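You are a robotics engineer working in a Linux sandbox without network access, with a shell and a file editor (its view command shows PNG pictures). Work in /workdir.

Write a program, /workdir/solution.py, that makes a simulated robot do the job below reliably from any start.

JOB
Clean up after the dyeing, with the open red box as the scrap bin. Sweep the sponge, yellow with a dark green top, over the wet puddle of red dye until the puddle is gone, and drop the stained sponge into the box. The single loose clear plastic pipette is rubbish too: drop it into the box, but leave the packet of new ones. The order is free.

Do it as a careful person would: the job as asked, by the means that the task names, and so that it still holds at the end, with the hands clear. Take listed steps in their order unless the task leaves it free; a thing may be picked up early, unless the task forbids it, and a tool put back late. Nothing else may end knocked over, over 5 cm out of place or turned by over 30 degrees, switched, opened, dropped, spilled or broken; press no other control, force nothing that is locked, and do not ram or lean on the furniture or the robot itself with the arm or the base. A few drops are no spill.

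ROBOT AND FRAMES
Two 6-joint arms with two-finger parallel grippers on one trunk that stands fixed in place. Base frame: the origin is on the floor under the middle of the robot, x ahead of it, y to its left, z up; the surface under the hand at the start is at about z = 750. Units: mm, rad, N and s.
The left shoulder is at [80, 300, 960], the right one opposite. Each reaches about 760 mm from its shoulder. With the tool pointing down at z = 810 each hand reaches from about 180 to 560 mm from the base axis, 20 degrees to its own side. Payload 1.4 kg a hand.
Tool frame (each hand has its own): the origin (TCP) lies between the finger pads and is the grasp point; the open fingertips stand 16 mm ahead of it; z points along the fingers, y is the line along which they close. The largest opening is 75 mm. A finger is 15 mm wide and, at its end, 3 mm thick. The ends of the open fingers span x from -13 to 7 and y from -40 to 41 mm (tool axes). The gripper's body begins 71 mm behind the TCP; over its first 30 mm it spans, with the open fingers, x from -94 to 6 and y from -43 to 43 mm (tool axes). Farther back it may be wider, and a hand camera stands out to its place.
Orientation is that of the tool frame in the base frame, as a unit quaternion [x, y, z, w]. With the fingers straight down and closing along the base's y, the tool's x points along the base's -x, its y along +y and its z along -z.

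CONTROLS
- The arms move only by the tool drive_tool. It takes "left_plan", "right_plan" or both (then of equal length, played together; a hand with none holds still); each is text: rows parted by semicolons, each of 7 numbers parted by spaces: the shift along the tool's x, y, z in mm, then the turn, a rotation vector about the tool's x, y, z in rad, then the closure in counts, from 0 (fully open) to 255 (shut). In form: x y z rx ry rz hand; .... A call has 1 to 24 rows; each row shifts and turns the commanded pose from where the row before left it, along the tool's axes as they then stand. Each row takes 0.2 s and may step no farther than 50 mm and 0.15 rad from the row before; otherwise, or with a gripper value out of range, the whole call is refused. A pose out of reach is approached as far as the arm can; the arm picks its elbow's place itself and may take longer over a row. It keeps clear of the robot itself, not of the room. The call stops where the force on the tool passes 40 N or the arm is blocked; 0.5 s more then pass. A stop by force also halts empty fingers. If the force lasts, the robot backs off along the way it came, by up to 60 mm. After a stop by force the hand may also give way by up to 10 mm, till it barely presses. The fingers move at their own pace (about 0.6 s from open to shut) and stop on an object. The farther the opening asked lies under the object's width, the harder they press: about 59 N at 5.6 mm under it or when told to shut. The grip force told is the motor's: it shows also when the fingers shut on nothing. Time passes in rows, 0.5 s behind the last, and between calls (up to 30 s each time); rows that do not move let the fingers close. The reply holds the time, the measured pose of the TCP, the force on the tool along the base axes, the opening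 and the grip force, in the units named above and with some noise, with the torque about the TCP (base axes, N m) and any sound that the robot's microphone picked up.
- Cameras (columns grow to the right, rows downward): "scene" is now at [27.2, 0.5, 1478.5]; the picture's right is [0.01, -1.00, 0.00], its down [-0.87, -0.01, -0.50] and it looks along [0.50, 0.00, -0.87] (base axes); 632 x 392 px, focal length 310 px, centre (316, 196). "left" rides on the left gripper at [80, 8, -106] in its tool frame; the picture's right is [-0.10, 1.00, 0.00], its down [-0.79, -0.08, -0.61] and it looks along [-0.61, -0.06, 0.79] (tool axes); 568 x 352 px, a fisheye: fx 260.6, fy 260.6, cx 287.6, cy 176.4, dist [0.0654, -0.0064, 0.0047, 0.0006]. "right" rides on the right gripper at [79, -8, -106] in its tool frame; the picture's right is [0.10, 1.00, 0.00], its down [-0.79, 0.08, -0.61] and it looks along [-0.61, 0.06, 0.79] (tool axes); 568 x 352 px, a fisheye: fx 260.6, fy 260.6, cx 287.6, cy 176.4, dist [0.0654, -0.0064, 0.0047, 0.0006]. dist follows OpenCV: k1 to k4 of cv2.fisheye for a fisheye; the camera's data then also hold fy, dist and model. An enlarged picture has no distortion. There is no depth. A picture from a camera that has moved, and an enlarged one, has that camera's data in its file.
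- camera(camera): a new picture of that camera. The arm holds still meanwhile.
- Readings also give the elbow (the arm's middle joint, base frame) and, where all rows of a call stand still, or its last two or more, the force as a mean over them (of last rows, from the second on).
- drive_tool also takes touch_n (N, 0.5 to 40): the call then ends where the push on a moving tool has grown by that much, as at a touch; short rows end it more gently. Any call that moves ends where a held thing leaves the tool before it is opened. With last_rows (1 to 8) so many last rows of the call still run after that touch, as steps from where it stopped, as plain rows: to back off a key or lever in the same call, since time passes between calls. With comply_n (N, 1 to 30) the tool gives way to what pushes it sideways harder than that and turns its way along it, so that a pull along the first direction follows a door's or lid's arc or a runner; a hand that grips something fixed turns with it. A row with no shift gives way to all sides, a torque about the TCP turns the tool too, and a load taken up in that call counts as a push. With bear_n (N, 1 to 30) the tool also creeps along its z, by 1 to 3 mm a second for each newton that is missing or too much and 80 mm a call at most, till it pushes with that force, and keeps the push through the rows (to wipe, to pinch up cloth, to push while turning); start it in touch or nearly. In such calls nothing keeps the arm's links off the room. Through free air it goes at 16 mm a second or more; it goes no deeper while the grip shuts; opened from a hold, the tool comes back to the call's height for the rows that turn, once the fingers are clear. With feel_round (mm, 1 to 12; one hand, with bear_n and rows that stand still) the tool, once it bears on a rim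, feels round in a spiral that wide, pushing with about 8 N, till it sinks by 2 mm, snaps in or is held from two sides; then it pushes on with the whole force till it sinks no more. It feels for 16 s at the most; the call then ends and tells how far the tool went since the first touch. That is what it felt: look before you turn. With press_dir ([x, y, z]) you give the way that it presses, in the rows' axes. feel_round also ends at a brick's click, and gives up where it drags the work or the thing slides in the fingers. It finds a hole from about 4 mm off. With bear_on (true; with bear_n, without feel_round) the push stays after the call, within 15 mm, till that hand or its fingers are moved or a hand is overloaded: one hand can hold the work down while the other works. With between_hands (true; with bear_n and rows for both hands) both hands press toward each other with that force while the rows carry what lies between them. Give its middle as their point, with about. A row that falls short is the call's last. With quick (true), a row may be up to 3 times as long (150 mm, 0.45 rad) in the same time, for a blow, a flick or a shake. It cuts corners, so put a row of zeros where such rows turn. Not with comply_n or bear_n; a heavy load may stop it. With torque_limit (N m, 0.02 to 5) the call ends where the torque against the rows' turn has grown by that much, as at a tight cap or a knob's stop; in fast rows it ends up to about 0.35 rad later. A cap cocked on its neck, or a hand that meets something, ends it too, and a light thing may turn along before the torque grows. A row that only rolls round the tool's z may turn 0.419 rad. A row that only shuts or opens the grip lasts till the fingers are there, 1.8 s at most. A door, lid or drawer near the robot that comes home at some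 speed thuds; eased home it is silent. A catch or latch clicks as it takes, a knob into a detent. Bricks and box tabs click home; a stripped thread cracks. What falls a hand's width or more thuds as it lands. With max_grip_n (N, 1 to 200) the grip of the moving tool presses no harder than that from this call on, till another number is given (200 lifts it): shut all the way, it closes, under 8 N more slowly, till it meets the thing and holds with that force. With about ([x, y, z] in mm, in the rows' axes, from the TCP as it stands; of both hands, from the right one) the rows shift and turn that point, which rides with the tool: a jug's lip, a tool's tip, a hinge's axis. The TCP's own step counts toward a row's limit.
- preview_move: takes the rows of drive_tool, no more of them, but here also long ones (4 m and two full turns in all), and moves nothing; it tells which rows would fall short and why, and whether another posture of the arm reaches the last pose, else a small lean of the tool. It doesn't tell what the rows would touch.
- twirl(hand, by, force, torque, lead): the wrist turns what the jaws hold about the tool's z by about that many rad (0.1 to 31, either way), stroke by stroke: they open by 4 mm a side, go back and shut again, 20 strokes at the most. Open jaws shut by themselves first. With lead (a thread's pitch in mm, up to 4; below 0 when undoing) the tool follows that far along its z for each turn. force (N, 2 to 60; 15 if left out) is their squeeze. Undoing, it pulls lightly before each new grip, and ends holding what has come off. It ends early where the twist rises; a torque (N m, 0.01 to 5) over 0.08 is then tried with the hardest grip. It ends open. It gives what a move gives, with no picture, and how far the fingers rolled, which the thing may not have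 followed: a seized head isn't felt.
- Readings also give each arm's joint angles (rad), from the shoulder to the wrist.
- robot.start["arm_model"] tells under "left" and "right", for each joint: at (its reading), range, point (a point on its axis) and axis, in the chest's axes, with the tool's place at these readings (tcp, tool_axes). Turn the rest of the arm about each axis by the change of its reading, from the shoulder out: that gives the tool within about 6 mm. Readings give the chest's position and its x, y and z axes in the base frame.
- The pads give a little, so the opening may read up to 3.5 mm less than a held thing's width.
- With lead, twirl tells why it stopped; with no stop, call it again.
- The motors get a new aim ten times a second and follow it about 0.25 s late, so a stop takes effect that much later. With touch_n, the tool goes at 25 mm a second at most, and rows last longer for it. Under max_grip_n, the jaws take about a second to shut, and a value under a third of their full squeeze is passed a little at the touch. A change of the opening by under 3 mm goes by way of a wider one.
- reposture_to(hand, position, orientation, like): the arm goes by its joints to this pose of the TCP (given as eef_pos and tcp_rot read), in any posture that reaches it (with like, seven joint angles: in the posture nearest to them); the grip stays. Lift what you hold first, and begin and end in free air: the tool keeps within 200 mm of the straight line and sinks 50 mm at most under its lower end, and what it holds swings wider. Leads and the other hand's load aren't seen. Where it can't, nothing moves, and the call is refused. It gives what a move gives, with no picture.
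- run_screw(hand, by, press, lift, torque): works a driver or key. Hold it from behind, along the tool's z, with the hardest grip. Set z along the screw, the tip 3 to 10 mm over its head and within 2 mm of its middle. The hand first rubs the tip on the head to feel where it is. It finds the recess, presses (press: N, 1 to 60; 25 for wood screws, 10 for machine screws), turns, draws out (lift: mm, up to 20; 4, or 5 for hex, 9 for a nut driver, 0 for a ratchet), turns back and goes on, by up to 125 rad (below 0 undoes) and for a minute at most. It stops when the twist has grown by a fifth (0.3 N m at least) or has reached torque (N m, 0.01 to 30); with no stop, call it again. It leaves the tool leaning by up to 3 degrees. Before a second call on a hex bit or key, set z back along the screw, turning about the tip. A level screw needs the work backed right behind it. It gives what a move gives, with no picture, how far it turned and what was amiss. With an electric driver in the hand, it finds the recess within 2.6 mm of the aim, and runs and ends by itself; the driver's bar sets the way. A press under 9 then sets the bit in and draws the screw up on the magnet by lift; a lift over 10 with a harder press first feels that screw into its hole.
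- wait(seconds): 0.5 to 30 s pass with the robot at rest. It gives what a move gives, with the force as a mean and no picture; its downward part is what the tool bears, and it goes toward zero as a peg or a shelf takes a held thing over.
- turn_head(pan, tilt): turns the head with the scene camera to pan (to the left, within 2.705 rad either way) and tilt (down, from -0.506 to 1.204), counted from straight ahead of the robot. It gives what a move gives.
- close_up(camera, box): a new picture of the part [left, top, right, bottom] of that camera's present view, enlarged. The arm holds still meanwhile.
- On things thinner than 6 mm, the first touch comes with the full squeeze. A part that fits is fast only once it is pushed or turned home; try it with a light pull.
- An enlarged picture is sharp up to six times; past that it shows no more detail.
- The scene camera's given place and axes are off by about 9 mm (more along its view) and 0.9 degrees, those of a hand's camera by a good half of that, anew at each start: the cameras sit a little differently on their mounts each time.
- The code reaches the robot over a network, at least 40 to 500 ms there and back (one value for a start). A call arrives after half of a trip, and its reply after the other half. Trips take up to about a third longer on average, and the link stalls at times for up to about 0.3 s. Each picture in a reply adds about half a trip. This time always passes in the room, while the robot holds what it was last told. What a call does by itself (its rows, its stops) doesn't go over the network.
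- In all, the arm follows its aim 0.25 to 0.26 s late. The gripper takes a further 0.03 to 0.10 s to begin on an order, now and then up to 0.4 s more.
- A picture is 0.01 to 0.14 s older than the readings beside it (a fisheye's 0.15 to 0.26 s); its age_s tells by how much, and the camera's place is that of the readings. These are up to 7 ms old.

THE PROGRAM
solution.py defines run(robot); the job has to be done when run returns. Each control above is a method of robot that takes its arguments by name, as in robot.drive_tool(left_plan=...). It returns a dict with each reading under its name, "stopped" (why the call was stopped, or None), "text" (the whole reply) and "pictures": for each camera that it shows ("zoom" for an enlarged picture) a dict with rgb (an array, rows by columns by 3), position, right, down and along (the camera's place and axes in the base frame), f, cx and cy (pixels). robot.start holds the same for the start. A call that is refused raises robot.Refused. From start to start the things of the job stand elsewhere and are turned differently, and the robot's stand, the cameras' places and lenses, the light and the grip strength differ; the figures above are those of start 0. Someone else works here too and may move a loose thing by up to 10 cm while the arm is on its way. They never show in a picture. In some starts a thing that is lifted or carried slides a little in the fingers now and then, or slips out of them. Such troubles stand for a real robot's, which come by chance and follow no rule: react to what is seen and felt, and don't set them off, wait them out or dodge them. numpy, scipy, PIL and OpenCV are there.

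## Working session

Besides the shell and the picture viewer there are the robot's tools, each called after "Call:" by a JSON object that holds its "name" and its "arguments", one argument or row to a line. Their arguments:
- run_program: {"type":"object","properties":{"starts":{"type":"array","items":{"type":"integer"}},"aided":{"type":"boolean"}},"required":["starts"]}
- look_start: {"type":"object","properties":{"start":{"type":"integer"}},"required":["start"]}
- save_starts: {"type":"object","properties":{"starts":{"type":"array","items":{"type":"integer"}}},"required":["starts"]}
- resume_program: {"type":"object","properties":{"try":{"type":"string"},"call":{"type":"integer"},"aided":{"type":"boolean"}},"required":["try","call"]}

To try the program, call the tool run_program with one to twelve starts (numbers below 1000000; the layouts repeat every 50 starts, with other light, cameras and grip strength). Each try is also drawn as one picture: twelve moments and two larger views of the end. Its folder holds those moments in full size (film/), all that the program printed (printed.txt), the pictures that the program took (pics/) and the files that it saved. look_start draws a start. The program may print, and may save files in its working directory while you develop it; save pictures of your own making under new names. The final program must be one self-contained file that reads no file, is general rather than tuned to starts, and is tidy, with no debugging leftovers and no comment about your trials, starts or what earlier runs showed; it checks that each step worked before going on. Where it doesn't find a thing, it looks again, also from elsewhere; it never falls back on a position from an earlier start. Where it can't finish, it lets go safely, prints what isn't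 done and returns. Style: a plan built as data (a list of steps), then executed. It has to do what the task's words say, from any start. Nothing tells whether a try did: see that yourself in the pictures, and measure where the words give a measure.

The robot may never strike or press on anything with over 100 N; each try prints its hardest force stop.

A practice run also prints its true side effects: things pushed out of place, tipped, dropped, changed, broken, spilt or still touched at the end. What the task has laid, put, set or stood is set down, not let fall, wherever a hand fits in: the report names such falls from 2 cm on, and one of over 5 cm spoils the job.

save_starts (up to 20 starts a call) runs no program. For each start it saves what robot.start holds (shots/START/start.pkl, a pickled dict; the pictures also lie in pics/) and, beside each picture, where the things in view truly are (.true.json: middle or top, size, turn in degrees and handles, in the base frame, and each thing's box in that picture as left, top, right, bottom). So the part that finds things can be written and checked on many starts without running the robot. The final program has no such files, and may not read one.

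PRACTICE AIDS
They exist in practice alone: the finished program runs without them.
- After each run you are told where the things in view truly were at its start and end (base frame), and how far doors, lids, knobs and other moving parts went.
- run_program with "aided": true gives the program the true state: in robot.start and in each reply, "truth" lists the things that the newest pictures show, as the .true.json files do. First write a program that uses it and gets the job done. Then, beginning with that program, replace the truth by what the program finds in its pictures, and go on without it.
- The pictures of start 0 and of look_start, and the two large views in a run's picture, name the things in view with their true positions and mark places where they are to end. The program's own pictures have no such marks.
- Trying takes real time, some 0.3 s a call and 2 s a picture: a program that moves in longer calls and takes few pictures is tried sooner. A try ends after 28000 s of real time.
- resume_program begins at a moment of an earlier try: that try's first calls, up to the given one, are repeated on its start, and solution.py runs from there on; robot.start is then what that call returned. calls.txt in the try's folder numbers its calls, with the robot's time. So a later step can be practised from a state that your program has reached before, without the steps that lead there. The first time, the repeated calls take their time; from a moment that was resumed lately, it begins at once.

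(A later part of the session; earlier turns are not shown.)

```bash
cd /workdir/dev && wc -l p*.py && cat p4_job.py
```

```text
  105 p1_geo.py
  347 p2_see.py
  302 p3_arm.py
  590 p4_job.py
 1344 total


# ---------------------------------------------------------------- choosing poses

PIPETTE_OPENING = 27.0                       # the fingers' opening around the pipette
GRIP = 18.0
STROKE, LANE = 45.0, 15.0                    # half a wiping stroke, and how far the strokes lie apart
LANES = [0.0, 0.0, LANE, LANE, 0.0, -LANE, -LANE]
# Where along the pipette it may be pinched, and what each place costs: only the bulb gives a hold to carry it by.
PINCHES = {BULB: 0.0, 25.0: 28.0, 45.0: 28.0, 57.0: 34.0, 68.0: 56.0}

# A pose of the tool; for a grasp also its forward lean, what it costs, and where along the pipette it is.
Choice = namedtuple('Choice', 'position rotation pitch cost along', defaults=(0.0, 0.0, 0.0))
# What a hand holds: its kind, its outline in tool axes, and the pose at which it was picked up.
Load = namedtuple('Load', 'kind points grasp')
# A kind of load: the fingers' gaps in a firm hold, their opening to let it go, the margin that it
# needs inside the box, and what makes a good fall.
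Kind = namedtuple('Kind', 'name gaps opening margin fall_cost')


def lacking(value, wanted):
    return np.maximum(wanted - value, 0)


def cheapest(choices):
    return min(filter(None, choices), key=lambda choice: choice.cost, default=None)


def plan_grasp(hand, spot, yaw, opening, obstacles, best_pitch, keep):
    """The best pose with the fingertips at spot and the hand facing along yaw or against it, or None.

    keep is an earlier choice whose rotation is to be kept if it can be.
    """
    yaw, pitch, roll = grid([yaw, yaw + np.pi], np.radians(range(0, 39, 3)), np.radians(span(27, 3))).T
    rotations = tool_rotation(yaw, pitch, roll)
    positions = spot - rotations @ TIP
    slack = np.minimum(*(hand.arm.slack(positions + UP * lift, rotations) for lift in (0, 60)))
    clearance, reached = np.zeros(len(yaw)), slack > 4
    points = placed(hand_shape(opening), positions[reached], rotations[reached])
    clearance[reached] = np.minimum(obstacles.clearance(points), obstacles.clearance(points + 22 * UP))
    cost = (35 * abs(pitch - best_pitch) + 45 * abs(roll) + 300 * roll ** 2
            + 10 * abs(wrapped(yaw - hand.arm.bearing(spot)))
            + 0.6 * lacking(slack, 25) + 0.7 * lacking(clearance, 28) + 4 * lacking(clearance, 14))
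    if keep:
        cost += 40 * Rotation.from_matrix(keep.rotation.T @ rotations).magnitude()
    best = np.argmin(np.where(clearance > 7, cost, np.inf))
    return Choice(positions[best], rotations[best], pitch[best], cost[best]) if clearance[best] > 7 else None


def sponge_grasp(hand, sponge, depth, obstacles, keep=None):
    spot = np.r_[sponge.place[:2], TABLE + sponge.size[2] - depth]
    return plan_grasp(hand, spot, sponge.yaw, WIDE_OPEN, obstacles, 0.35, keep)


def pinch_spot(pipette, along):
    return np.r_[pipette.place[:2], TABLE + 1] + along * heading(pipette.yaw)


def pipette_line(pipette):
    return pipette.place + np.outer(np.linspace(-PIPETTE_HALF, PIPETTE_HALF, 17), heading(pipette.yaw))


def pipette_grasp(hand, pipette, along, obstacles, best_pitch, keep=None):
    grasp = plan_grasp(hand, pinch_spot(pipette, along), pipette.yaw, PIPETTE_OPENING, obstacles, best_pitch, keep)
    return grasp and grasp._replace(along=along, cost=grasp.cost + PINCHES[along])


def plan_swing(pipette, grasp, obstacles):
    """The turn about its pinch that a pipette needs, if any, before it can be taken by the bulb and lifted."""
    bodies = [np.vstack([pipette_line(pipette) + UP * height for height in range(10, 100, 6)]),
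              placed(hand_shape(10), grasp.position, grasp.rotation)]
    if grasp.along != BULB:
        facing = tool_rotation(pipette.yaw, 0.2)
        bodies.append(placed(hand_shape(PIPETTE_OPENING + 12), pinch_spot(pipette, BULB) - facing @ TIP, facing))
    pivot, turns = pinch_spot(pipette, grasp.along), span(0.7, 0.1)
    cramped = sum(lacking(obstacles.clearance(placed(body - pivot, pivot, turned(turns))), 16) for body in bodies)
    return turns[np.argmin(cramped + 12 * abs(turns))]


def pipette_fall_cost(points):
    """For pipettes in the box's axes: best is one that goes in bulb first and has a diagonal to topple along."""
    line = points[:, -1] - points[:, 0]
    toward = line[:, :2] / np.linalg.norm(line[:, :2], axis=1, keepdims=True)
    run = ((BOX_HALF - np.sign(toward) * points[:, 0, :2]) / np.maximum(abs(toward), 1e-6)).min(1)
    return 0.5 * (lacking(run, 140) + lacking(line[:, 2], 100) + lacking(140, line[:, 2]))


def sponge_fall_cost(points):
    """For sponges in the box's axes: best is one that lies level."""
    return 0.2 * np.ptp(points[..., 2], axis=1)


PIPETTE = Kind('pipette', (7, 15), 40.0, 28.0, pipette_fall_cost)
SPONGE = Kind('sponge', (14, 68), 72.0, 17.0, sponge_fall_cost)


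def pipette_load(pipette, grasp):
    return Load(PIPETTE, (pipette_line(pipette)[::4] - grasp.position) @ grasp.rotation, grasp)


def sponge_load(sponge, grasp):
    corners = grid(*[[-half, half] for half in sponge.size / 2]) @ turned(sponge.yaw).T + sponge.place
    return Load(SPONGE, (corners - grasp.position) @ grasp.rotation, grasp)


def plan_drop(hand, load, box, least_margin):
    """The best pose from which to let the load fall into the box, or None.

    The load's lower end is at the rim or under it, and at least least_margin inside the walls.
    Higher parts may be nearer to the walls, since they follow it in.
    """
    angles = np.radians(grid(-np.arange(0, 81, 5), span(36, 9), span(63, 9)))
    rotations = turned(hand.arm.bearing(box.place)) @ Rotation.from_euler('YXZ', angles).as_matrix() @ FINGERS_DOWN
    outline = load.points @ np.swapaxes(turned(-box.yaw) @ rotations, 1, 2)
    bottom = outline[..., 2:].min(1, keepdims=True)
    leeway = 0.2 * (outline[..., 2:] - bottom)
    low, high = (outline[..., :2] + leeway).min(1), (outline[..., :2] - leeway).max(1)
    shifts = grid(span(30, 6), span(30, 6), [12, 0, -12, -26, -40])
    margins = (BOX_HALF - 2 - (high - low)[:, None] / 2 - abs(shifts[:, :2])).min(-1)
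    turn, shift = np.nonzero(margins >= least_margin)
    origins, rotations = shifts[shift] - np.c_[(low + high) / 2, bottom[:, 0]][turn], rotations[turn]
    positions = origins @ turned(box.yaw).T + np.r_[box.place[:2], RIM]
    slack = np.minimum(*(hand.arm.slack(positions + UP * lift, rotations) for lift in (0, 25 - shifts[shift, 2:])))
    cost = (load.kind.fall_cost(outline[turn] + origins[:, None]) + 2 * lacking(margins[turn, shift], load.kind.margin)
            + lacking(slack, 22) + 0.25 * shifts[shift, 2] + 15 * abs(rotations[:, 2, 1]) + 10 * rotations[:, 2, 2])
    order = np.flatnonzero(slack > 5)
    order = order[np.argsort(cost[order])]
    shape = hand_shape(load.kind.opening)
    for first in range(0, len(order), 500):
        batch = order[first:first + 500]
        points = placed(shape, positions[batch], rotations[batch])
        beside = (abs((points - box.place) @ turned(box.yaw))[..., :2] > BOX_HALF).any(-1)
        clear = batch[(box_clearance(box, points) > 16) & ~(beside & (points[..., 2] < RIM - 15)).any(1)]
        if len(clear):
            return Choice(positions[clear[0]], rotations[clear[0]])
    return None


def plan_wipe(hand, spot, obstacles):
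    """The pose with the sponge flat over this spot from which strokes to both sides are free."""
    turn, ahead, aside = grid(np.radians(span(100, 10)), span(32, 8), span(36, 12)).T
    yaws = hand.arm.bearing(spot) + turn
    rotations = tool_rotation(yaws, hand.load.grasp.pitch)
    outline = hand.load.points @ np.swapaxes(rotations, 1, 2)
    middles = spot - np.c_[outline.mean(1)[:, :2], outline.min(1)[:, 2]]
    middles += ahead[:, None] * heading(yaws) + aside[:, None] * rotations[..., 1]
    slack, clearance = [], []
    for along, across in grid([-LANE, LANE + 5], [-STROKE, 0, STROKE]):
        ends = middles + along * heading(yaws) + across * rotations[..., 1]
        slack.append(hand.arm.slack(ends, rotations))
        clearance.append(obstacles.clearance(placed(hand.shape(), ends, rotations)))
    slack, clearance = np.min(slack, 0), np.min(clearance, 0)
    cost = 10 * abs(turn) + abs(ahead) + 0.7 * abs(aside) + 0.6 * lacking(slack, 30) + 2 * lacking(clearance, 30)
    cost[(slack < -10) | (clearance < 12)] = np.inf
    best = np.argmin(cost)
    if np.isinf(cost[best]):
        raise Trouble('the dye is out of reach')
    return Choice(middles[best], rotations[best], cost=cost[best])


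def plan_set_down(giver, taker, picture, obstacles):
    """Where giver can lay the pipette on bare wood so that taker can pick it up by the bulb, or None."""
    area, step = (270, 760, -330, 130), 2.0
    view, _ = top_view(picture, area, TABLE, step)
    bare = cv2.morphologyEx((colours(view)['wood'] > 0.5).astype(np.uint8), cv2.MORPH_CLOSE, np.ones((2, 2)))
    room = cv2.distanceTransform(np.pad(bare, 1), cv2.DIST_L2, 3)[1:-1, 1:-1] * step
    x, y, yaw, tilt = grid(range(300, 620, 12), range(-240, 100, 12), np.radians(span(110, 10)), [0, 0.1, 0.2]).T
    bulbs = np.c_[x, y, np.full(len(x), TABLE + 1)]
    along = np.linspace(-PIPETTE_HALF, PIPETTE_HALF, 12) - BULB
    cells = (bulbs[:, None] + along[:, None] * heading(yaw)[:, None] - [area[0], area[2], 0])[..., 1::-1] / step + 0.5
    free = (np.vstack([sample(room, part) for part in np.array_split(cells, 4)]) - 14 * (along < 30)).min(1)
    backward = giver.load.points[-1, 0] > giver.load.points[0, 0]
    rotations = tool_rotation(yaw + np.pi * backward, giver.load.grasp.pitch + (-tilt if backward else tilt))
    positions = bulbs - rotations @ TIP
    theirs = tool_rotation(yaw, np.clip((taker.arm.distance(bulbs) - 430) / 260, 0.1, 0.5))
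    slack = np.minimum(giver.arm.slack(positions + 40 * UP, rotations),
                       taker.arm.slack(bulbs - theirs @ TIP + 60 * UP, theirs))
    cost = (2 * lacking(free, 35) + lacking(slack, 25) + 8 * abs(yaw) + 100 * tilt
            + 0.15 * np.maximum(taker.arm.distance(bulbs) - 470, 0))
    hopeful = np.flatnonzero((free > 12) & (slack > 8))
    hopeful = hopeful[np.argsort(cost[hopeful])[:600]]
    for facing in (rotations[hopeful], theirs[hopeful]):
        clearance = obstacles.clearance(placed(hand_shape(PIPETTE.opening), bulbs[hopeful] - facing @ TIP, facing))
        cost[hopeful] += np.where(clearance > 15, lacking(clearance, 35), np.inf)
    return cheapest(Choice(positions[i], rotations[i], cost=cost[i]) for i in hopeful if np.isfinite(cost[i]))


# ---------------------------------------------------------------- the job

class Job:
    """The hands, the head camera, what is known of the table, and the steps that clean it."""

    HEAD_POSES = [(0.0, 0.95), (-0.3, 0.85), (0.3, 1.05)]
    BIN_AREA = (270.0, 900.0, -380.0, 130.0)
    PIPETTE_AREAS = [(300.0, 760.0, 0.0, 460.0), (270.0, 730.0, -340.0, 160.0), (500.0, 900.0, -380.0, 220.0)]

    def __init__(self, robot):
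        self.robot = robot
        self.left, self.right = self.hands = Hand(robot, 'left'), Hand(robot, 'right')
        self.head, self.frame, self.gains = None, None, np.ones(3)
        self.offset = np.zeros(3)            # from where the head camera sees things to where the hands find them
        self.box = self.pot = self.puddle = None
        self.sponge_depth = 21.0             # how far the fingertips go down its sides
        self.sponge_used = False

    # looking

    def turn_head(self, head):
        """Turn the head, and balance its camera's colours on the table as it is seen from there."""
        if head != self.head:
            self.robot.turn_head(pan=head[0], tilt=head[1])
            self.head, self.frame = head, take_picture(self.robot, 'scene', self.gains)
            table, _ = top_view(self.view(self.BIN_AREA), self.BIN_AREA, TABLE, 3.0)
            self.gains = self.gains * wood_gains(table, STEEP_WOOD)

    def view(self, area, height=0.0):
        """An enlarged head picture of this part of the table."""
        corners = grid(area[:2], area[2:], [TABLE, TABLE + height])
        picture = take_close_up(self.robot, 'scene', self.gains, self.frame, corners)
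        return dict(picture, position=picture['position'] + self.offset)

    def clear_view(self):
        for hand in self.hands:
            hand.park()

    def search(self, name, find):
        """Look for something with the hands out of the way, if need be from several head poses."""
        self.clear_view()
        for head in self.HEAD_POSES:
            self.turn_head(head)
            found = find()
            if found:
                return found
        raise Trouble('the %s is not to be seen' % name)

    def trim(self, shift):
        """Shift all that the head camera sees, so that it agrees with what a hand has found."""
        shift = shift * [1, 1, 0]
        self.offset = self.offset + shift
        self.box, self.pot, self.puddle = (thing and thing._replace(place=thing.place + shift)
                                           for thing in (self.box, self.pot, self.puddle))

    def close_in(self, name, from_head, from_hand):
        """Find a thing with the head camera and then with a hand's, and trim the head camera by the difference.

        A large difference may be a moved thing, so it counts only if the head sees the thing in the same place again.
        """
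        before = None
        for _ in range(3):
            self.locate_box()
            seen = self.search(name, from_head)
            hand, grasp, found = from_hand(seen)
            if apart(found, seen) < 24 or before and apart(seen, before) < 5:
                self.trim(found.place - seen.place)
                return hand, grasp, found
            before = seen
        raise Trouble('the %s does not stay put' % name)

    def obstacles(self):
        return Obstacles(self.box, self.pot)

    def locate_box(self):
        self.box = self.search('box', lambda: find_box(self.view(self.BIN_AREA, BOX_HEIGHT)))

    def box_has_moved(self, if_hidden):
        """Look at the box again past the arms."""
        seen = find_box(self.view(around(self.box.place, 190), BOX_HEIGHT))
        if not seen:
            return if_hidden
        return apart(seen, self.box) > 10 or abs(wrapped(seen.yaw - self.box.yaw, np.pi / 2)) > 0.15

    def loose_sponge(self):
        for area in (self.BIN_AREA, WORK_AREA):
            picture = self.view(area)
            sponge = find_sponge(picture, WORK_AREA)
            if sponge and not behind_box(picture, self.box, sponge.place[None, None]).all():
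                return sponge
        return None

    def loose_pipette(self):
        """The pipette, unless it is in the box. The pot is looked for along with it, since it may hide a part."""
        for area in self.PIPETTE_AREAS:
            picture = self.view(area, 60)
            self.pot = find_pot(picture, area) or self.pot
            bodies = [box_corners(self.box), *(pot_outlines(self.pot) if self.pot else [])]
            rough = find_pipette(picture, area, 0.55, bodies)
            if rough:
                near = around(rough.place, 105)
                pipette = find_pipette(self.view(near), near, 0.68, bodies, rough.yaw + span(0.2, 0.04))
                if pipette:
                    return pipette
        return None

    def pipette_under(self, hand, expected, along):
        bodies, yaws = [box_corners(self.box), *hand.finger_outlines()], expected.yaw + span(0.2, 0.04)
        return find_pipette(hand.look(), around(expected.place, 135), 0.48, bodies, yaws, along)

    # handling

    def holder(self, kind):
        """The hand that has a firm hold of this kind of thing, if any. A load that is slipping is put back."""
        for hand in self.hands:
            if not hand.holds():
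                self.put_back(hand)
        return next((hand for hand in self.hands if hand.load and hand.load.kind is kind), None)

    def put_back(self, hand):
        """Set down what is between the fingers, if anything, where it was picked up."""
        if hand.load:
            hand.pause()
            if hand.gap > 1.5:
                self.set_down(hand, hand.load.grasp)
            hand.load = None

    def hover(self, hand, grasp, name, find):
        """Look for a thing with the hand's camera from above its grasp, if need be from several heights."""
        if not grasp:
            raise Trouble('the %s is out of reach' % name)
        for attempt, back in enumerate((70, 110, 90)):
            position = grasp.position + 25 * UP - back * grasp.rotation[:, 2]
            if not attempt:
                hand.travel(position, grasp.rotation)
                hand.fingers(WIDE_OPEN)
            hand.move(position, grasp.rotation, tolerance=5)
            found = find()
            if found:
                return hand, grasp, found
        raise Trouble('the %s is not where it was' % name)

    def grip(self, hand, load):
        opening = hand.opening
        hand.fingers(0.0, max_grip_n=GRIP)
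        if not load.kind.gaps[0] < hand.gap < load.kind.gaps[1]:
            gap = hand.gap
            hand.fingers(opening)
            raise Trouble('the fingers shut to %.0f mm, not on the %s' % (gap, load.kind.name))
        hand.load = load

    def lift(self, hand):
        hand.rise()
        hand.confirm_hold('as it is lifted')
        return hand

    def hover_over_sponge(self, sponge):
        hand = self.right
        return self.hover(hand, sponge_grasp(hand, sponge, self.sponge_depth, self.obstacles()), 'sponge',
                          lambda: find_sponge(hand.look(), around(sponge.place, 130)))

    def straddle_sponge(self):
        """Lower the open fingers on both sides of the sponge, once a close look shows them to be over it."""
        hand, grasp, sponge = self.close_in('sponge', self.loose_sponge, self.hover_over_sponge)
        close = False
        for _ in range(7):
            aim, before = sponge, grasp
            grasp = sponge_grasp(hand, aim, self.sponge_depth, self.obstacles(), before)
            if not grasp:
                raise Trouble('the sponge is out of reach')
            if np.linalg.norm(grasp.position - before.position) > 35:
                hand.travel(grasp.position, grasp.rotation)
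            hand.move(grasp.position + (self.sponge_depth + (11 if close else 26)) * UP, grasp.rotation, tolerance=3)
            sponge = find_sponge(hand.look(), around(aim.place, 130))
            if not sponge:
                raise Trouble('the sponge is not where it was')
            miss = abs((sponge.place - hand.tip()) @ turned(aim.yaw))
            if close and miss[0] < 8 and miss[1] < 3.2 and abs(wrapped(sponge.yaw - aim.yaw, np.pi)) < 0.12:
                grasp = grasp._replace(position=grasp.position + sponge.place - aim.place)
                hand.move(grasp.position, grasp.rotation, tolerance=3, stride=8)
                return hand, grasp, sponge
            close = apart(sponge, aim) < 12
        raise Trouble('the hand does not come to rest over the sponge')

    def pick_sponge(self):
        """Grip the sponge across its width; if it has to be taken again, the grip goes deeper."""
        hand, grasp, sponge = self.straddle_sponge()
        self.sponge_depth = min(self.sponge_depth + 3, 27.0)
        self.grip(hand, sponge_load(sponge, grasp))
        return self.lift(hand)

    def pipette_taker(self, pipette):
        """The hand and grasp for the pipette; best is one from which it gets to the box without changing hands."""
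        obstacles, options = self.obstacles(), []
        for hand in self.hands:
            grasp = cheapest(pipette_grasp(hand, pipette, along, obstacles, 0.1) for along in PINCHES)
            if grasp and grasp.along == BULB and not plan_drop(hand, pipette_load(pipette, grasp), self.box, 22):
                grasp = pipette_grasp(hand, pipette, BULB, obstacles, 0.45)
                grasp = grasp._replace(cost=grasp.cost + 40)
            options.append((hand, grasp))
        return min(options, key=lambda option: option[1].cost if option[1] else np.inf)

    def hover_over_pipette(self, pipette):
        hand, grasp = self.pipette_taker(pipette)
        return self.hover(hand, grasp, 'pipette', lambda: self.pipette_under(hand, pipette, grasp.along))

    def straddle_pipette(self):
        """Set the fingertips down on both sides of the pipette, once a close look shows them to be over it."""
        hand, grasp, pipette = self.close_in('pipette', self.loose_pipette, self.hover_over_pipette)
        hand.fingers(PIPETTE_OPENING)
        for _ in range(5):
            aim, grasp = pipette, pipette_grasp(hand, pipette, grasp.along, self.obstacles(), grasp.pitch, grasp)
            if not grasp:
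                raise Trouble('the pipette is out of reach')
            hand.move(grasp.position + 22 * UP, grasp.rotation, tolerance=2.5, stride=15)
            pipette = self.pipette_under(hand, aim, grasp.along)
            if not pipette or (abs((pipette.place - aim.place) @ turned(aim.yaw))[:2] > [22, 14]).any():
                raise Trouble('the pipette is not where it was')
            self.trim(pipette.place - aim.place)
            miss = abs((pinch_spot(pipette, grasp.along) - hand.tip()) @ turned(aim.yaw))
            if miss[0] < 6 and miss[1] < 3.2 and abs(wrapped(pipette.yaw - aim.yaw)) < 0.1:
                hand.move(hand.position - 14 * UP, grasp.rotation, tolerance=15, stride=6)
                hand.touch_down(2)
                return hand, grasp._replace(position=grasp.position + pipette.place - aim.place), pipette
        raise Trouble('the hand does not come to rest over the pipette')

    def pick_pipette(self):
        """Lift the pipette by its bulb. If the pot is in the way, first swing it out by the part that is free."""
        for _ in range(4):
            hand, grasp, pipette = self.straddle_pipette()
            if grasp.along == BULB:
                self.grip(hand, pipette_load(pipette, grasp))
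            else:
                hand.fingers(13.0)
                hand.touch_down(2)
                hand.fingers(0.0, max_grip_n=GRIP)
            hand.swing(plan_swing(pipette, grasp, self.obstacles()))
            if hand.load:
                return self.lift(hand)
            hand.let_go(18.0)
        raise Trouble('the pipette does not come clear of the pot')

    def set_down(self, hand, place):
        hand.travel(place.position, place.rotation)
        hand.move(place.position + 25 * UP, place.rotation, tolerance=4)
        hand.move(place.position + 8 * UP, place.rotation, tolerance=15, stride=6)
        hand.touch_down(2)
        hand.let_go(hand.load.kind.opening)

    def hand_over(self, hand):
        """Lay the pipette where the other hand can take it. False if there is no room for that."""
        self.locate_box()
        other = self.right if hand is self.left else self.left
        place = plan_set_down(hand, other, self.view(self.BIN_AREA), self.obstacles())
        if place:
            self.set_down(hand, place)
        return place is not None

    def lower_into_box(self, hand, drop, settled):
        """Bring the load to this pose. False if the box is seen to have moved, unless its place is settled."""
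        hand.travel(drop.position, drop.rotation)
        hand.move(*hand.raised(drop.position, drop.rotation), tolerance=8)
        hand.confirm_hold('on the way to the box')
        if not settled and self.box_has_moved(if_hidden=True):
            return False
        try:
            hand.move(drop.position, drop.rotation, tolerance=5, stride=10)
        except Trouble:
            if hand.holds():                 # a load that slips out here falls into the box anyway
                raise
        return settled or not (hand.holds() and self.box_has_moved(if_hidden=False))

    def drop_in_box(self, hand, margins):
        """Lower the load into the box and let go. False if this hand cannot get it there."""
        settled = False
        for _ in range(5):
            drop = next(filter(None, (plan_drop(hand, hand.load, self.box, margin) for margin in margins)), None)
            if not drop:
                return False
            if self.lower_into_box(hand, drop, settled):
                hand.let_go(hand.load.kind.opening)
                return True
            before = self.box
            self.locate_box()
            settled = apart(self.box, before) < 4
        raise Trouble('the box does not stay put')

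    def rub(self, hand, spot):
        """Sweep the sponge to and fro over this spot, bearing lightly on the table.

        Drag and pressure bend the soft arm, so each stroke's aim allows for what the earlier ones were off.
        """
        flat = plan_wipe(hand, spot, self.obstacles())
        hand.travel(flat.position, flat.rotation)
        hand.move(flat.position + 15 * UP, flat.rotation, tolerance=4)
        hand.confirm_hold('on the way to the puddle')
        hand.touch_down(3)
        self.sponge_used = True
        axes = np.array([np.cross(flat.rotation[:, 1], UP), flat.rotation[:, 1]])    # ahead and across
        aim = axes @ (hand.position - flat.position)
        allowance = {side: np.array([-12.0, 22.0 * side]) for side in (1, -1)}
        try:
            for lane, side in grid(LANES, [1, -1]):
                before, aim = aim, allowance[side] + [lane, side * STROKE]
                hand.slide((aim - before) @ axes, flat.rotation, force=3)
                off = aim - axes @ (hand.position - flat.position)
                allowance[side] = np.clip((allowance[side] + off) / 2, -32, 32)
                hand.confirm_hold('while wiping')
        finally:
            hand.slide(25 * UP - aim @ axes, flat.rotation)
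            hand.slide(45 * UP, flat.rotation)

    # steps

    def get_ready(self):
        """Move the hands out of the view, and find out how their cameras sit."""
        self.turn_head(self.HEAD_POSES[0])
        for hand in self.hands:
            pictures = [balanced(self.robot.start['pictures'][hand.side], hand.gains)]
            hand.park()
            for turn in (0.4, -0.8, 0.0):
                if hand.camera_shift is None:
                    pictures.append(hand.look())
                    hand.camera_shift = camera_shift(pictures, hand.position, hand.rotation, hand.gap)
                if hand.camera_shift is None:
                    hand.move(hand.position, turned(turn) @ hand.rotation)
        self.locate_box()

    def bin_pipette(self):
        """Bring the pipette to the box, by way of the table if the hand that has it cannot reach."""
        for _ in range(2):
            hand = self.holder(PIPETTE) or self.pick_pipette()
            if self.drop_in_box(hand, (22,) if hand is self.left else (22, 14, 8)):
                break
            if not self.hand_over(hand) and self.drop_in_box(hand, (14, 8)):
                break
        else:
            raise Trouble('neither hand gets the pipette to the box')
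        self.locate_box()
        if self.loose_pipette():
            raise Trouble('the pipette lies outside the box')

    def wipe_puddle(self):
        """Wipe until the wood looks clean and a further round changes nothing."""
        if not self.puddle:
            self.puddle = self.search('puddle', lambda: find_puddle(self.view(self.BIN_AREA), self.box))
        hand = self.holder(SPONGE) or self.pick_sponge()
        puddle = self.puddle
        area, aim, before = around(puddle.place, 100), puddle.place, None
        for _ in range(5):
            if self.box_has_moved(if_hidden=True):
                self.locate_box()
            self.rub(hand, aim)
            stain = self.search('wiped spot', lambda: find_stain(self.view(area), puddle, self.box))
            if stain.drop is None and stain.strength < 0.06 and before and (before.map - stain.map).max() < 0.012:
                return
            aim, before = puddle.place if stain.drop is None else stain.drop, stain
        self.set_down(hand, plan_wipe(hand, puddle.place, self.obstacles()))
        raise Trouble('some dye is left on the table, so the sponge needs a new grip')

    def bin_sponge(self):
        if not self.drop_in_box(self.holder(SPONGE) or self.pick_sponge(), (12, 6, 0)):
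            raise Trouble('the box is out of reach')
        self.clear_view()
        if self.loose_sponge():
            raise Trouble('the sponge lies outside the box')

    def stand_clear(self):
        """Put back whatever is still held, and move the hands away."""
        for hand in self.hands:
            self.put_back(hand)
        self.clear_view()


# A step is tried so many times, provided that the job has what it needs by then.
Step = namedtuple('Step', 'goal action tries needs')

PLAN = [
    Step('find the box', Job.get_ready, tries=2, needs=[]),
    Step('drop the pipette into the box', Job.bin_pipette, tries=8, needs=['box']),
    Step('move the hands clear', Job.stand_clear, tries=2, needs=[]),
    Step('wipe up the puddle', Job.wipe_puddle, tries=6, needs=['box']),
    Step('drop the sponge into the box', Job.bin_sponge, tries=6, needs=['box', 'sponge_used']),
    Step('move the hands clear', Job.stand_clear, tries=2, needs=[]),
]


def carry_out(job, step):
    if not all(getattr(job, need) for need in step.needs):
        return False
    for _ in range(step.tries):
        try:
            step.action(job)
            return True
        except (Trouble, job.robot.Refused) as trouble:
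            print('%s: %s' % (step.goal, trouble))
    return False


def run(robot):
    job = Job(robot)
    for step in PLAN:
        print('%s: %s' % (step.goal, 'done' if carry_out(job, step) else 'NOT DONE'))
```

```bash
cd /workdir/dev && cat p3_arm.py
```

```text
# ---------------------------------------------------------------- the arms

FINGERS_DOWN = np.diag([-1.0, 1.0, -1.0])
TIP = np.array([-2.0, 0.0, 16.0])            # middle of the fingertips, in tool axes
WIDE_OPEN = 75.0
TRAVEL_FLOOR = RIM + 35                      # nothing on the hand goes lower than this on the way


def tool_rotation(yaw, pitch, roll=0.0):
    """Fingers down and facing along yaw, then leant forward by pitch and sideways by roll."""
    angles = np.stack(np.broadcast_arrays(yaw, roll, np.negative(pitch)), -1)
    return Rotation.from_euler('ZXY', angles).as_matrix() @ FINGERS_DOWN


def finger_shape(gap, side):
    """Points over one finger, in tool axes: a wedge that grows wider and thicker from its tip."""
    layers = []
    for height in np.linspace(0, 84, 12):
        width, thickness = max(16, 8 + 0.8 * height), np.interp(height, [15, 32, 70], [3, 6.5, 22])
        along = 6 - np.linspace(0, width, int(2.5 + width / 9))
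        layers.append(grid(along, side * (gap / 2 + np.r_[0, thickness]), [16 - height]))
    return np.vstack(layers)


def hand_shape(gap):
    """Points over the fingers, body and camera of a hand, in tool axes."""
    parts = [finger_shape(gap, -1), finger_shape(gap, 1)]
    parts.append(grid(np.linspace(-96, 8, 7), np.linspace(-48, 48, 7), [-72, -90, -108]))
    parts.append(grid([-80, -43, -6], [-36, 0, 36], [-130, -160, -190, -220]))
    parts.append(grid([62, 80, 98], [-25, -8, 8, 25], [-124, -106, -88]))
    parts.append(grid([15, 30, 45], [0], [-125]))
    return np.vstack(parts)


def placed(points, position, rotation):
    """Tool-frame points in the base frame, for one pose or for many."""
    return points @ np.swapaxes(rotation, -1, -2) + np.asarray(position)[..., None, :]


def box_clearance(box, points):
    """The least distance of each set of points from the four walls of the box."""
    local = abs((points - box.place) @ turned(box.yaw))[..., :2] - BOX_HALF
    sideways = np.where(local.max(-1) < 0, -local.max(-1) - 2, np.linalg.norm(np.maximum(local, 0), axis=-1))
    return np.hypot(sideways, np.maximum(points[..., 2] - RIM, 0)).min(-1)


class Obstacles:
    """The tall things beside which the hands work: the box, and the pot if it has been seen."""

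    def __init__(self, box, pot):
        self.box, self.pot = box, pot
        self.pot_points = pot and cKDTree(np.vstack(pot_parts(pot)))

    def clearance(self, points):
        """The room left by each set of points. Room to the pot counts for more, since less of it is needed."""
        room = box_clearance(self.box, points)
        if self.pot:
            room = np.minimum(room, 3 * self.pot_points.query(points, distance_upper_bound=14)[0].min(-1) - 4)
        return room


class Arm:
    """The reach of one arm. A posture is (swing, wrist radius, wrist height, lean, side lean, roll)."""

    FOREARM_BEND = 0.24

    def __init__(self, start, side):
        model = start['arm_model'][side]
        joints = np.array(model['point']) + start['chest position']
        tcp = np.array(model['tcp']) + start['chest position']
        wrist = np.r_[joints[6][:2], joints[5][2]]
        self.base = np.r_[joints[0][:2], 0.0]
        self.shoulder = np.array([np.linalg.norm((joints[1] - joints[0])[:2]), joints[1][2]])
        self.upper, self.fore = np.linalg.norm(joints[3] - joints[1]), np.linalg.norm(joints[4] - joints[3])
        self.link = np.linalg.norm(wrist - joints[4])
        self.wrist = np.array(model['tool_axes']) @ (wrist - tcp)
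        self.bend_limit, self.roll_limit = model['range'][4][1], model['range'][6][1]

    def bearing(self, place):
        return np.arctan2(*(place - self.base)[1::-1])

    def distance(self, place):
        return np.linalg.norm((place - self.base)[..., :2], axis=-1)

    def posture(self, position, rotation):
        wrist = position + rotation @ self.wrist - self.base
        swing = np.arctan2(wrist[..., 1], wrist[..., 0])
        local = turned(-swing) @ rotation @ FINGERS_DOWN
        lean = np.arctan2(-local[..., 0, 2], local[..., 2, 2])
        return np.stack([swing, np.hypot(wrist[..., 0], wrist[..., 1]) - self.link * np.sin(lean),
                         wrist[..., 2] + self.link * np.cos(lean), lean,
                         np.arcsin(np.clip(-local[..., 1, 2], -1, 1)),
                         np.arctan2(local[..., 1, 0], local[..., 1, 1])], -1)

    def pose(self, posture):
        swing, radius, height, lean, side, roll = posture
        rotation = turned(swing) @ Rotation.from_euler('YXZ', [-lean, side, roll]).as_matrix() @ FINGERS_DOWN
        wrist = heading(swing) * (radius + self.link * np.sin(lean)) + UP * (height - self.link * np.cos(lean))
        return self.base + wrist - rotation @ self.wrist, rotation

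    def slack(self, position, rotation):
        """How far these poses are inside the arm's reach and joint ranges, in mm or its like."""
        _, radius, height, lean, side, roll = np.moveaxis(self.posture(position, rotation), -1, 0)
        out, up = radius - self.shoulder[0], height - self.shoulder[1]
        stretch = np.hypot(out, up)
        cosine = (self.fore ** 2 + stretch ** 2 - self.upper ** 2) / (2 * self.fore * stretch)
        bend = np.pi - lean - np.arctan2(out, up) - np.arccos(np.clip(cosine, -1, 1)) - self.FOREARM_BEND
        return np.minimum.reduce([self.upper + self.fore - stretch, out - 120, 200 * (self.bend_limit - abs(bend)),
                                  200 * (1.2 - abs(side)), 200 * (self.roll_limit - abs(roll))])

    def drawn_in(self, position, rotation):
        """This pose, brought nearer if it is a little out of reach."""
        for _ in range(20):
            if self.slack(position, rotation) > 3:
                break
            position = position - 3 * heading(self.bearing(position))
        return position, rotation


class Hand:
    """One arm with its gripper and camera."""

    def __init__(self, robot, side):
        self.robot, self.side, self.arm = robot, side, Arm(robot.start, side)
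        self.gains = wood_gains(robot.start['pictures'][side]['rgb'])
        self.camera_shift = None
        self.opening = WIDE_OPEN
        self.load = None
        self.read(robot.start)

    def read(self, reply):
        self.position = np.array(reply[self.side + '_eef_pos'], float)
        self.rotation = Rotation.from_quat(reply[self.side + '_tcp_rot']).as_matrix()
        self.gap = reply[self.side + '_finger_gap']
        self.squeeze = reply[self.side + '_finger_force']
        self.borne = reply[self.side + '_contact_force'][2]

    def look(self):
        picture = take_picture(self.robot, self.side, self.gains)
        if self.camera_shift is not None:
            picture['position'] = picture['position'] + self.rotation @ self.camera_shift
        return picture

    def tip(self):
        return self.position + self.rotation @ TIP

    def finger_outlines(self):
        """The two fingers in the base frame, made a little thicker than they are."""
        return [placed(np.vstack([finger_shape(self.gap + more, side) for more in (-4, 4)]) + [0, 0, 2],
                       self.position, self.rotation) for side in (-1, 1)]

    def shape(self):
        points = hand_shape(max(self.gap, self.opening))
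        return np.vstack([points, self.load.points]) if self.load else points

    def play(self, steps, **options):
        """Run rows of (shift, turn). Returns why the arm stopped early, if it did."""
        counts = round(255 * (1 - self.opening / WIDE_OPEN))
        for first in range(0, len(steps), 24):
            plan = '; '.join(' '.join('%.4f' % value for value in step) + ' %d' % counts
                             for step in steps[first:first + 24])
            reply = self.robot.drive_tool(**{self.side + '_plan': plan}, **options)
            self.read(reply)
            if reply['stopped']:
                return reply['stopped']
        return None

    def steps(self, poses, stride):
        """Rows that lead from the measured pose through these poses."""
        position, rotation, steps = self.position, self.rotation, []
        for goal, facing in poses:
            turn = Rotation.from_matrix(rotation.T @ facing).as_rotvec()
            count = int(max(1, np.ceil(np.linalg.norm(goal - position) / stride), np.ceil(np.linalg.norm(turn) / 0.13)))
            for i in range(count):
                axes = rotation @ Rotation.from_rotvec(turn * i / count).as_matrix()
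                steps.append(np.r_[(goal - position) @ axes, turn] / count)
            position, rotation = goal, facing
        return steps

    def run(self, steps, **options):
        stopped = self.play(steps, **options)
        if stopped:
            raise Trouble('the %s hand was stopped: %s' % (self.side, stopped))

    def follow(self, poses, stride=30.0):
        self.run(self.steps(poses, stride))

    def move(self, position, rotation, tolerance=6.0, stride=20.0):
        """Go straight there, then make up for what the soft joints fell short. Lifts off what it lands on."""
        shift = position - self.position
        for _ in range(6):
            self.follow([(self.position + shift, rotation)], stride)
            miss = position - self.position
            if np.linalg.norm(miss) < tolerance:
                return
            if miss[2] < 0 and self.borne > 9:
                self.follow([(self.position + 50 * UP, self.rotation)])
                raise Trouble('the %s hand meets something on its way down' % self.side)
            shift = miss.clip(-30, 30) * (1.0 if miss @ shift > 0 else 0.7)
        if np.linalg.norm(miss) > tolerance + 12:
            raise Trouble('the %s hand does not get where it should' % self.side)

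    def raised(self, position, rotation):
        """This pose lifted to the height of travel."""
        lowest = placed(self.shape(), position, rotation)[:, 2].min()
        return self.arm.drawn_in(position + UP * max(0.0, TRAVEL_FLOOR - lowest), rotation)

    def rise(self):
        position, rotation = self.raised(self.position, self.rotation)
        if position[2] > self.position[2] + 60:
            self.move(*self.arm.drawn_in(self.position + 55 * UP, rotation), tolerance=25)
        if position[2] > self.position[2] + 5:
            self.move(position, rotation, tolerance=12)

    def travel(self, position, rotation):
        """Rise, and go over everything on the table to above this pose, swinging while the arm is short."""
        self.rise()
        goal = self.raised(position, rotation)
        start, end = self.arm.posture(self.position, self.rotation), self.arm.posture(*goal)
        t = np.linspace(0, 1, 101)[:, None]
        outward = np.sign(self.arm.distance(goal[0]) - self.arm.distance(self.position))
        postures = start + (end - start) * (t + outward * t * (1 - t) * [1, -1, 0, -1, 0, 0])
        effort = np.cumsum((abs(np.diff(postures, axis=0)) / [0.07, 30, 30, 0.09, 0.09, 0.11]).max(1))
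        path = [self.raised(*self.arm.pose(postures[i])) for i in np.searchsorted(effort, np.arange(1, effort[-1]))]
        self.follow(path + [goal], stride=45)

    def park(self):
        """Go out of the head camera's way; a load is kept over the table, in case it slips."""
        position = np.array([490.0, 380.0, 920.0] if self.load else [270.0, 450.0, 930.0])
        position[1] *= 1 if self.side == 'left' else -1
        if np.linalg.norm(self.position - position) > 40:
            self.travel(position, tool_rotation(self.arm.bearing(position), self.load.grasp.pitch if self.load else 0))

    def fingers(self, opening, **options):
        if opening != self.opening:
            self.opening = opening
            self.play([np.zeros(6)], **options)

    def pause(self):
        self.read(self.robot.wait(seconds=1.0))

    def let_go(self, opening):
        self.load = None
        self.fingers(opening)
        self.pause()
        self.rise()

    def swing(self, turn):
        """Take the hand's weight off the table, and turn it about the upright through its fingertips."""
        if turn:
            self.follow([(self.position + 12 * UP, self.rotation)])
            facing = turned(turn) @ self.rotation
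            self.follow([self.arm.drawn_in(self.tip() - facing @ TIP, facing)])

    def slide(self, shift, axes, force=None):
        """Shift the aim without turning it, bearing down with this force if one is given.

        Drag twists the soft wrist but not the aim, so axes are the tool's axes as they stand in free air.
        """
        count = 1 + int(np.linalg.norm(shift) / 20)
        options = bearing_down(force, axes) if force else {}
        self.run([np.r_[shift @ axes / count, 0, 0, 0]] * count, **options)

    def touch_down(self, force):
        """Sink until the hand bears lightly on what is under it."""
        for _ in range(3):
            height = self.position[2]
            self.play([np.zeros(6)] * 7, **bearing_down(force, self.rotation))
            if height - self.position[2] < 8:
                return

    def holds(self):
        """Whether the fingers have a firm hold of a load."""
        return bool(self.load) and self.gap > self.load.kind.gaps[0] and self.squeeze > 3

    def confirm_hold(self, when):
        if not self.holds():
            raise Trouble('the %s slips %s' % (self.load.kind.name, when))


def bearing_down(force, axes):
    return {'bear_n': force, 'press_dir': (-UP @ axes).tolist()}


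def balanced(picture, gains):
    return dict(picture, rgb=(picture['rgb'] * gains).astype(np.float32))


def take_picture(robot, camera, gains):
    return balanced(robot.camera(camera=camera)['pictures'][camera], gains)


def take_close_up(robot, camera, gains, frame, points):
    """An enlarged picture of these points; frame is a whole picture from the camera's present place."""
    size = np.array(frame['rgb'].shape[1::-1])
    pixels = project(frame, points)
    low = np.clip(pixels.min(0), 0, size - 40)
    high = np.clip(pixels.max(0), low + 40, size)
    reply = robot.close_up(camera=camera, box=[int(value) for value in (*low, *high)])
    return balanced(reply['pictures']['zoom'], gains)
```

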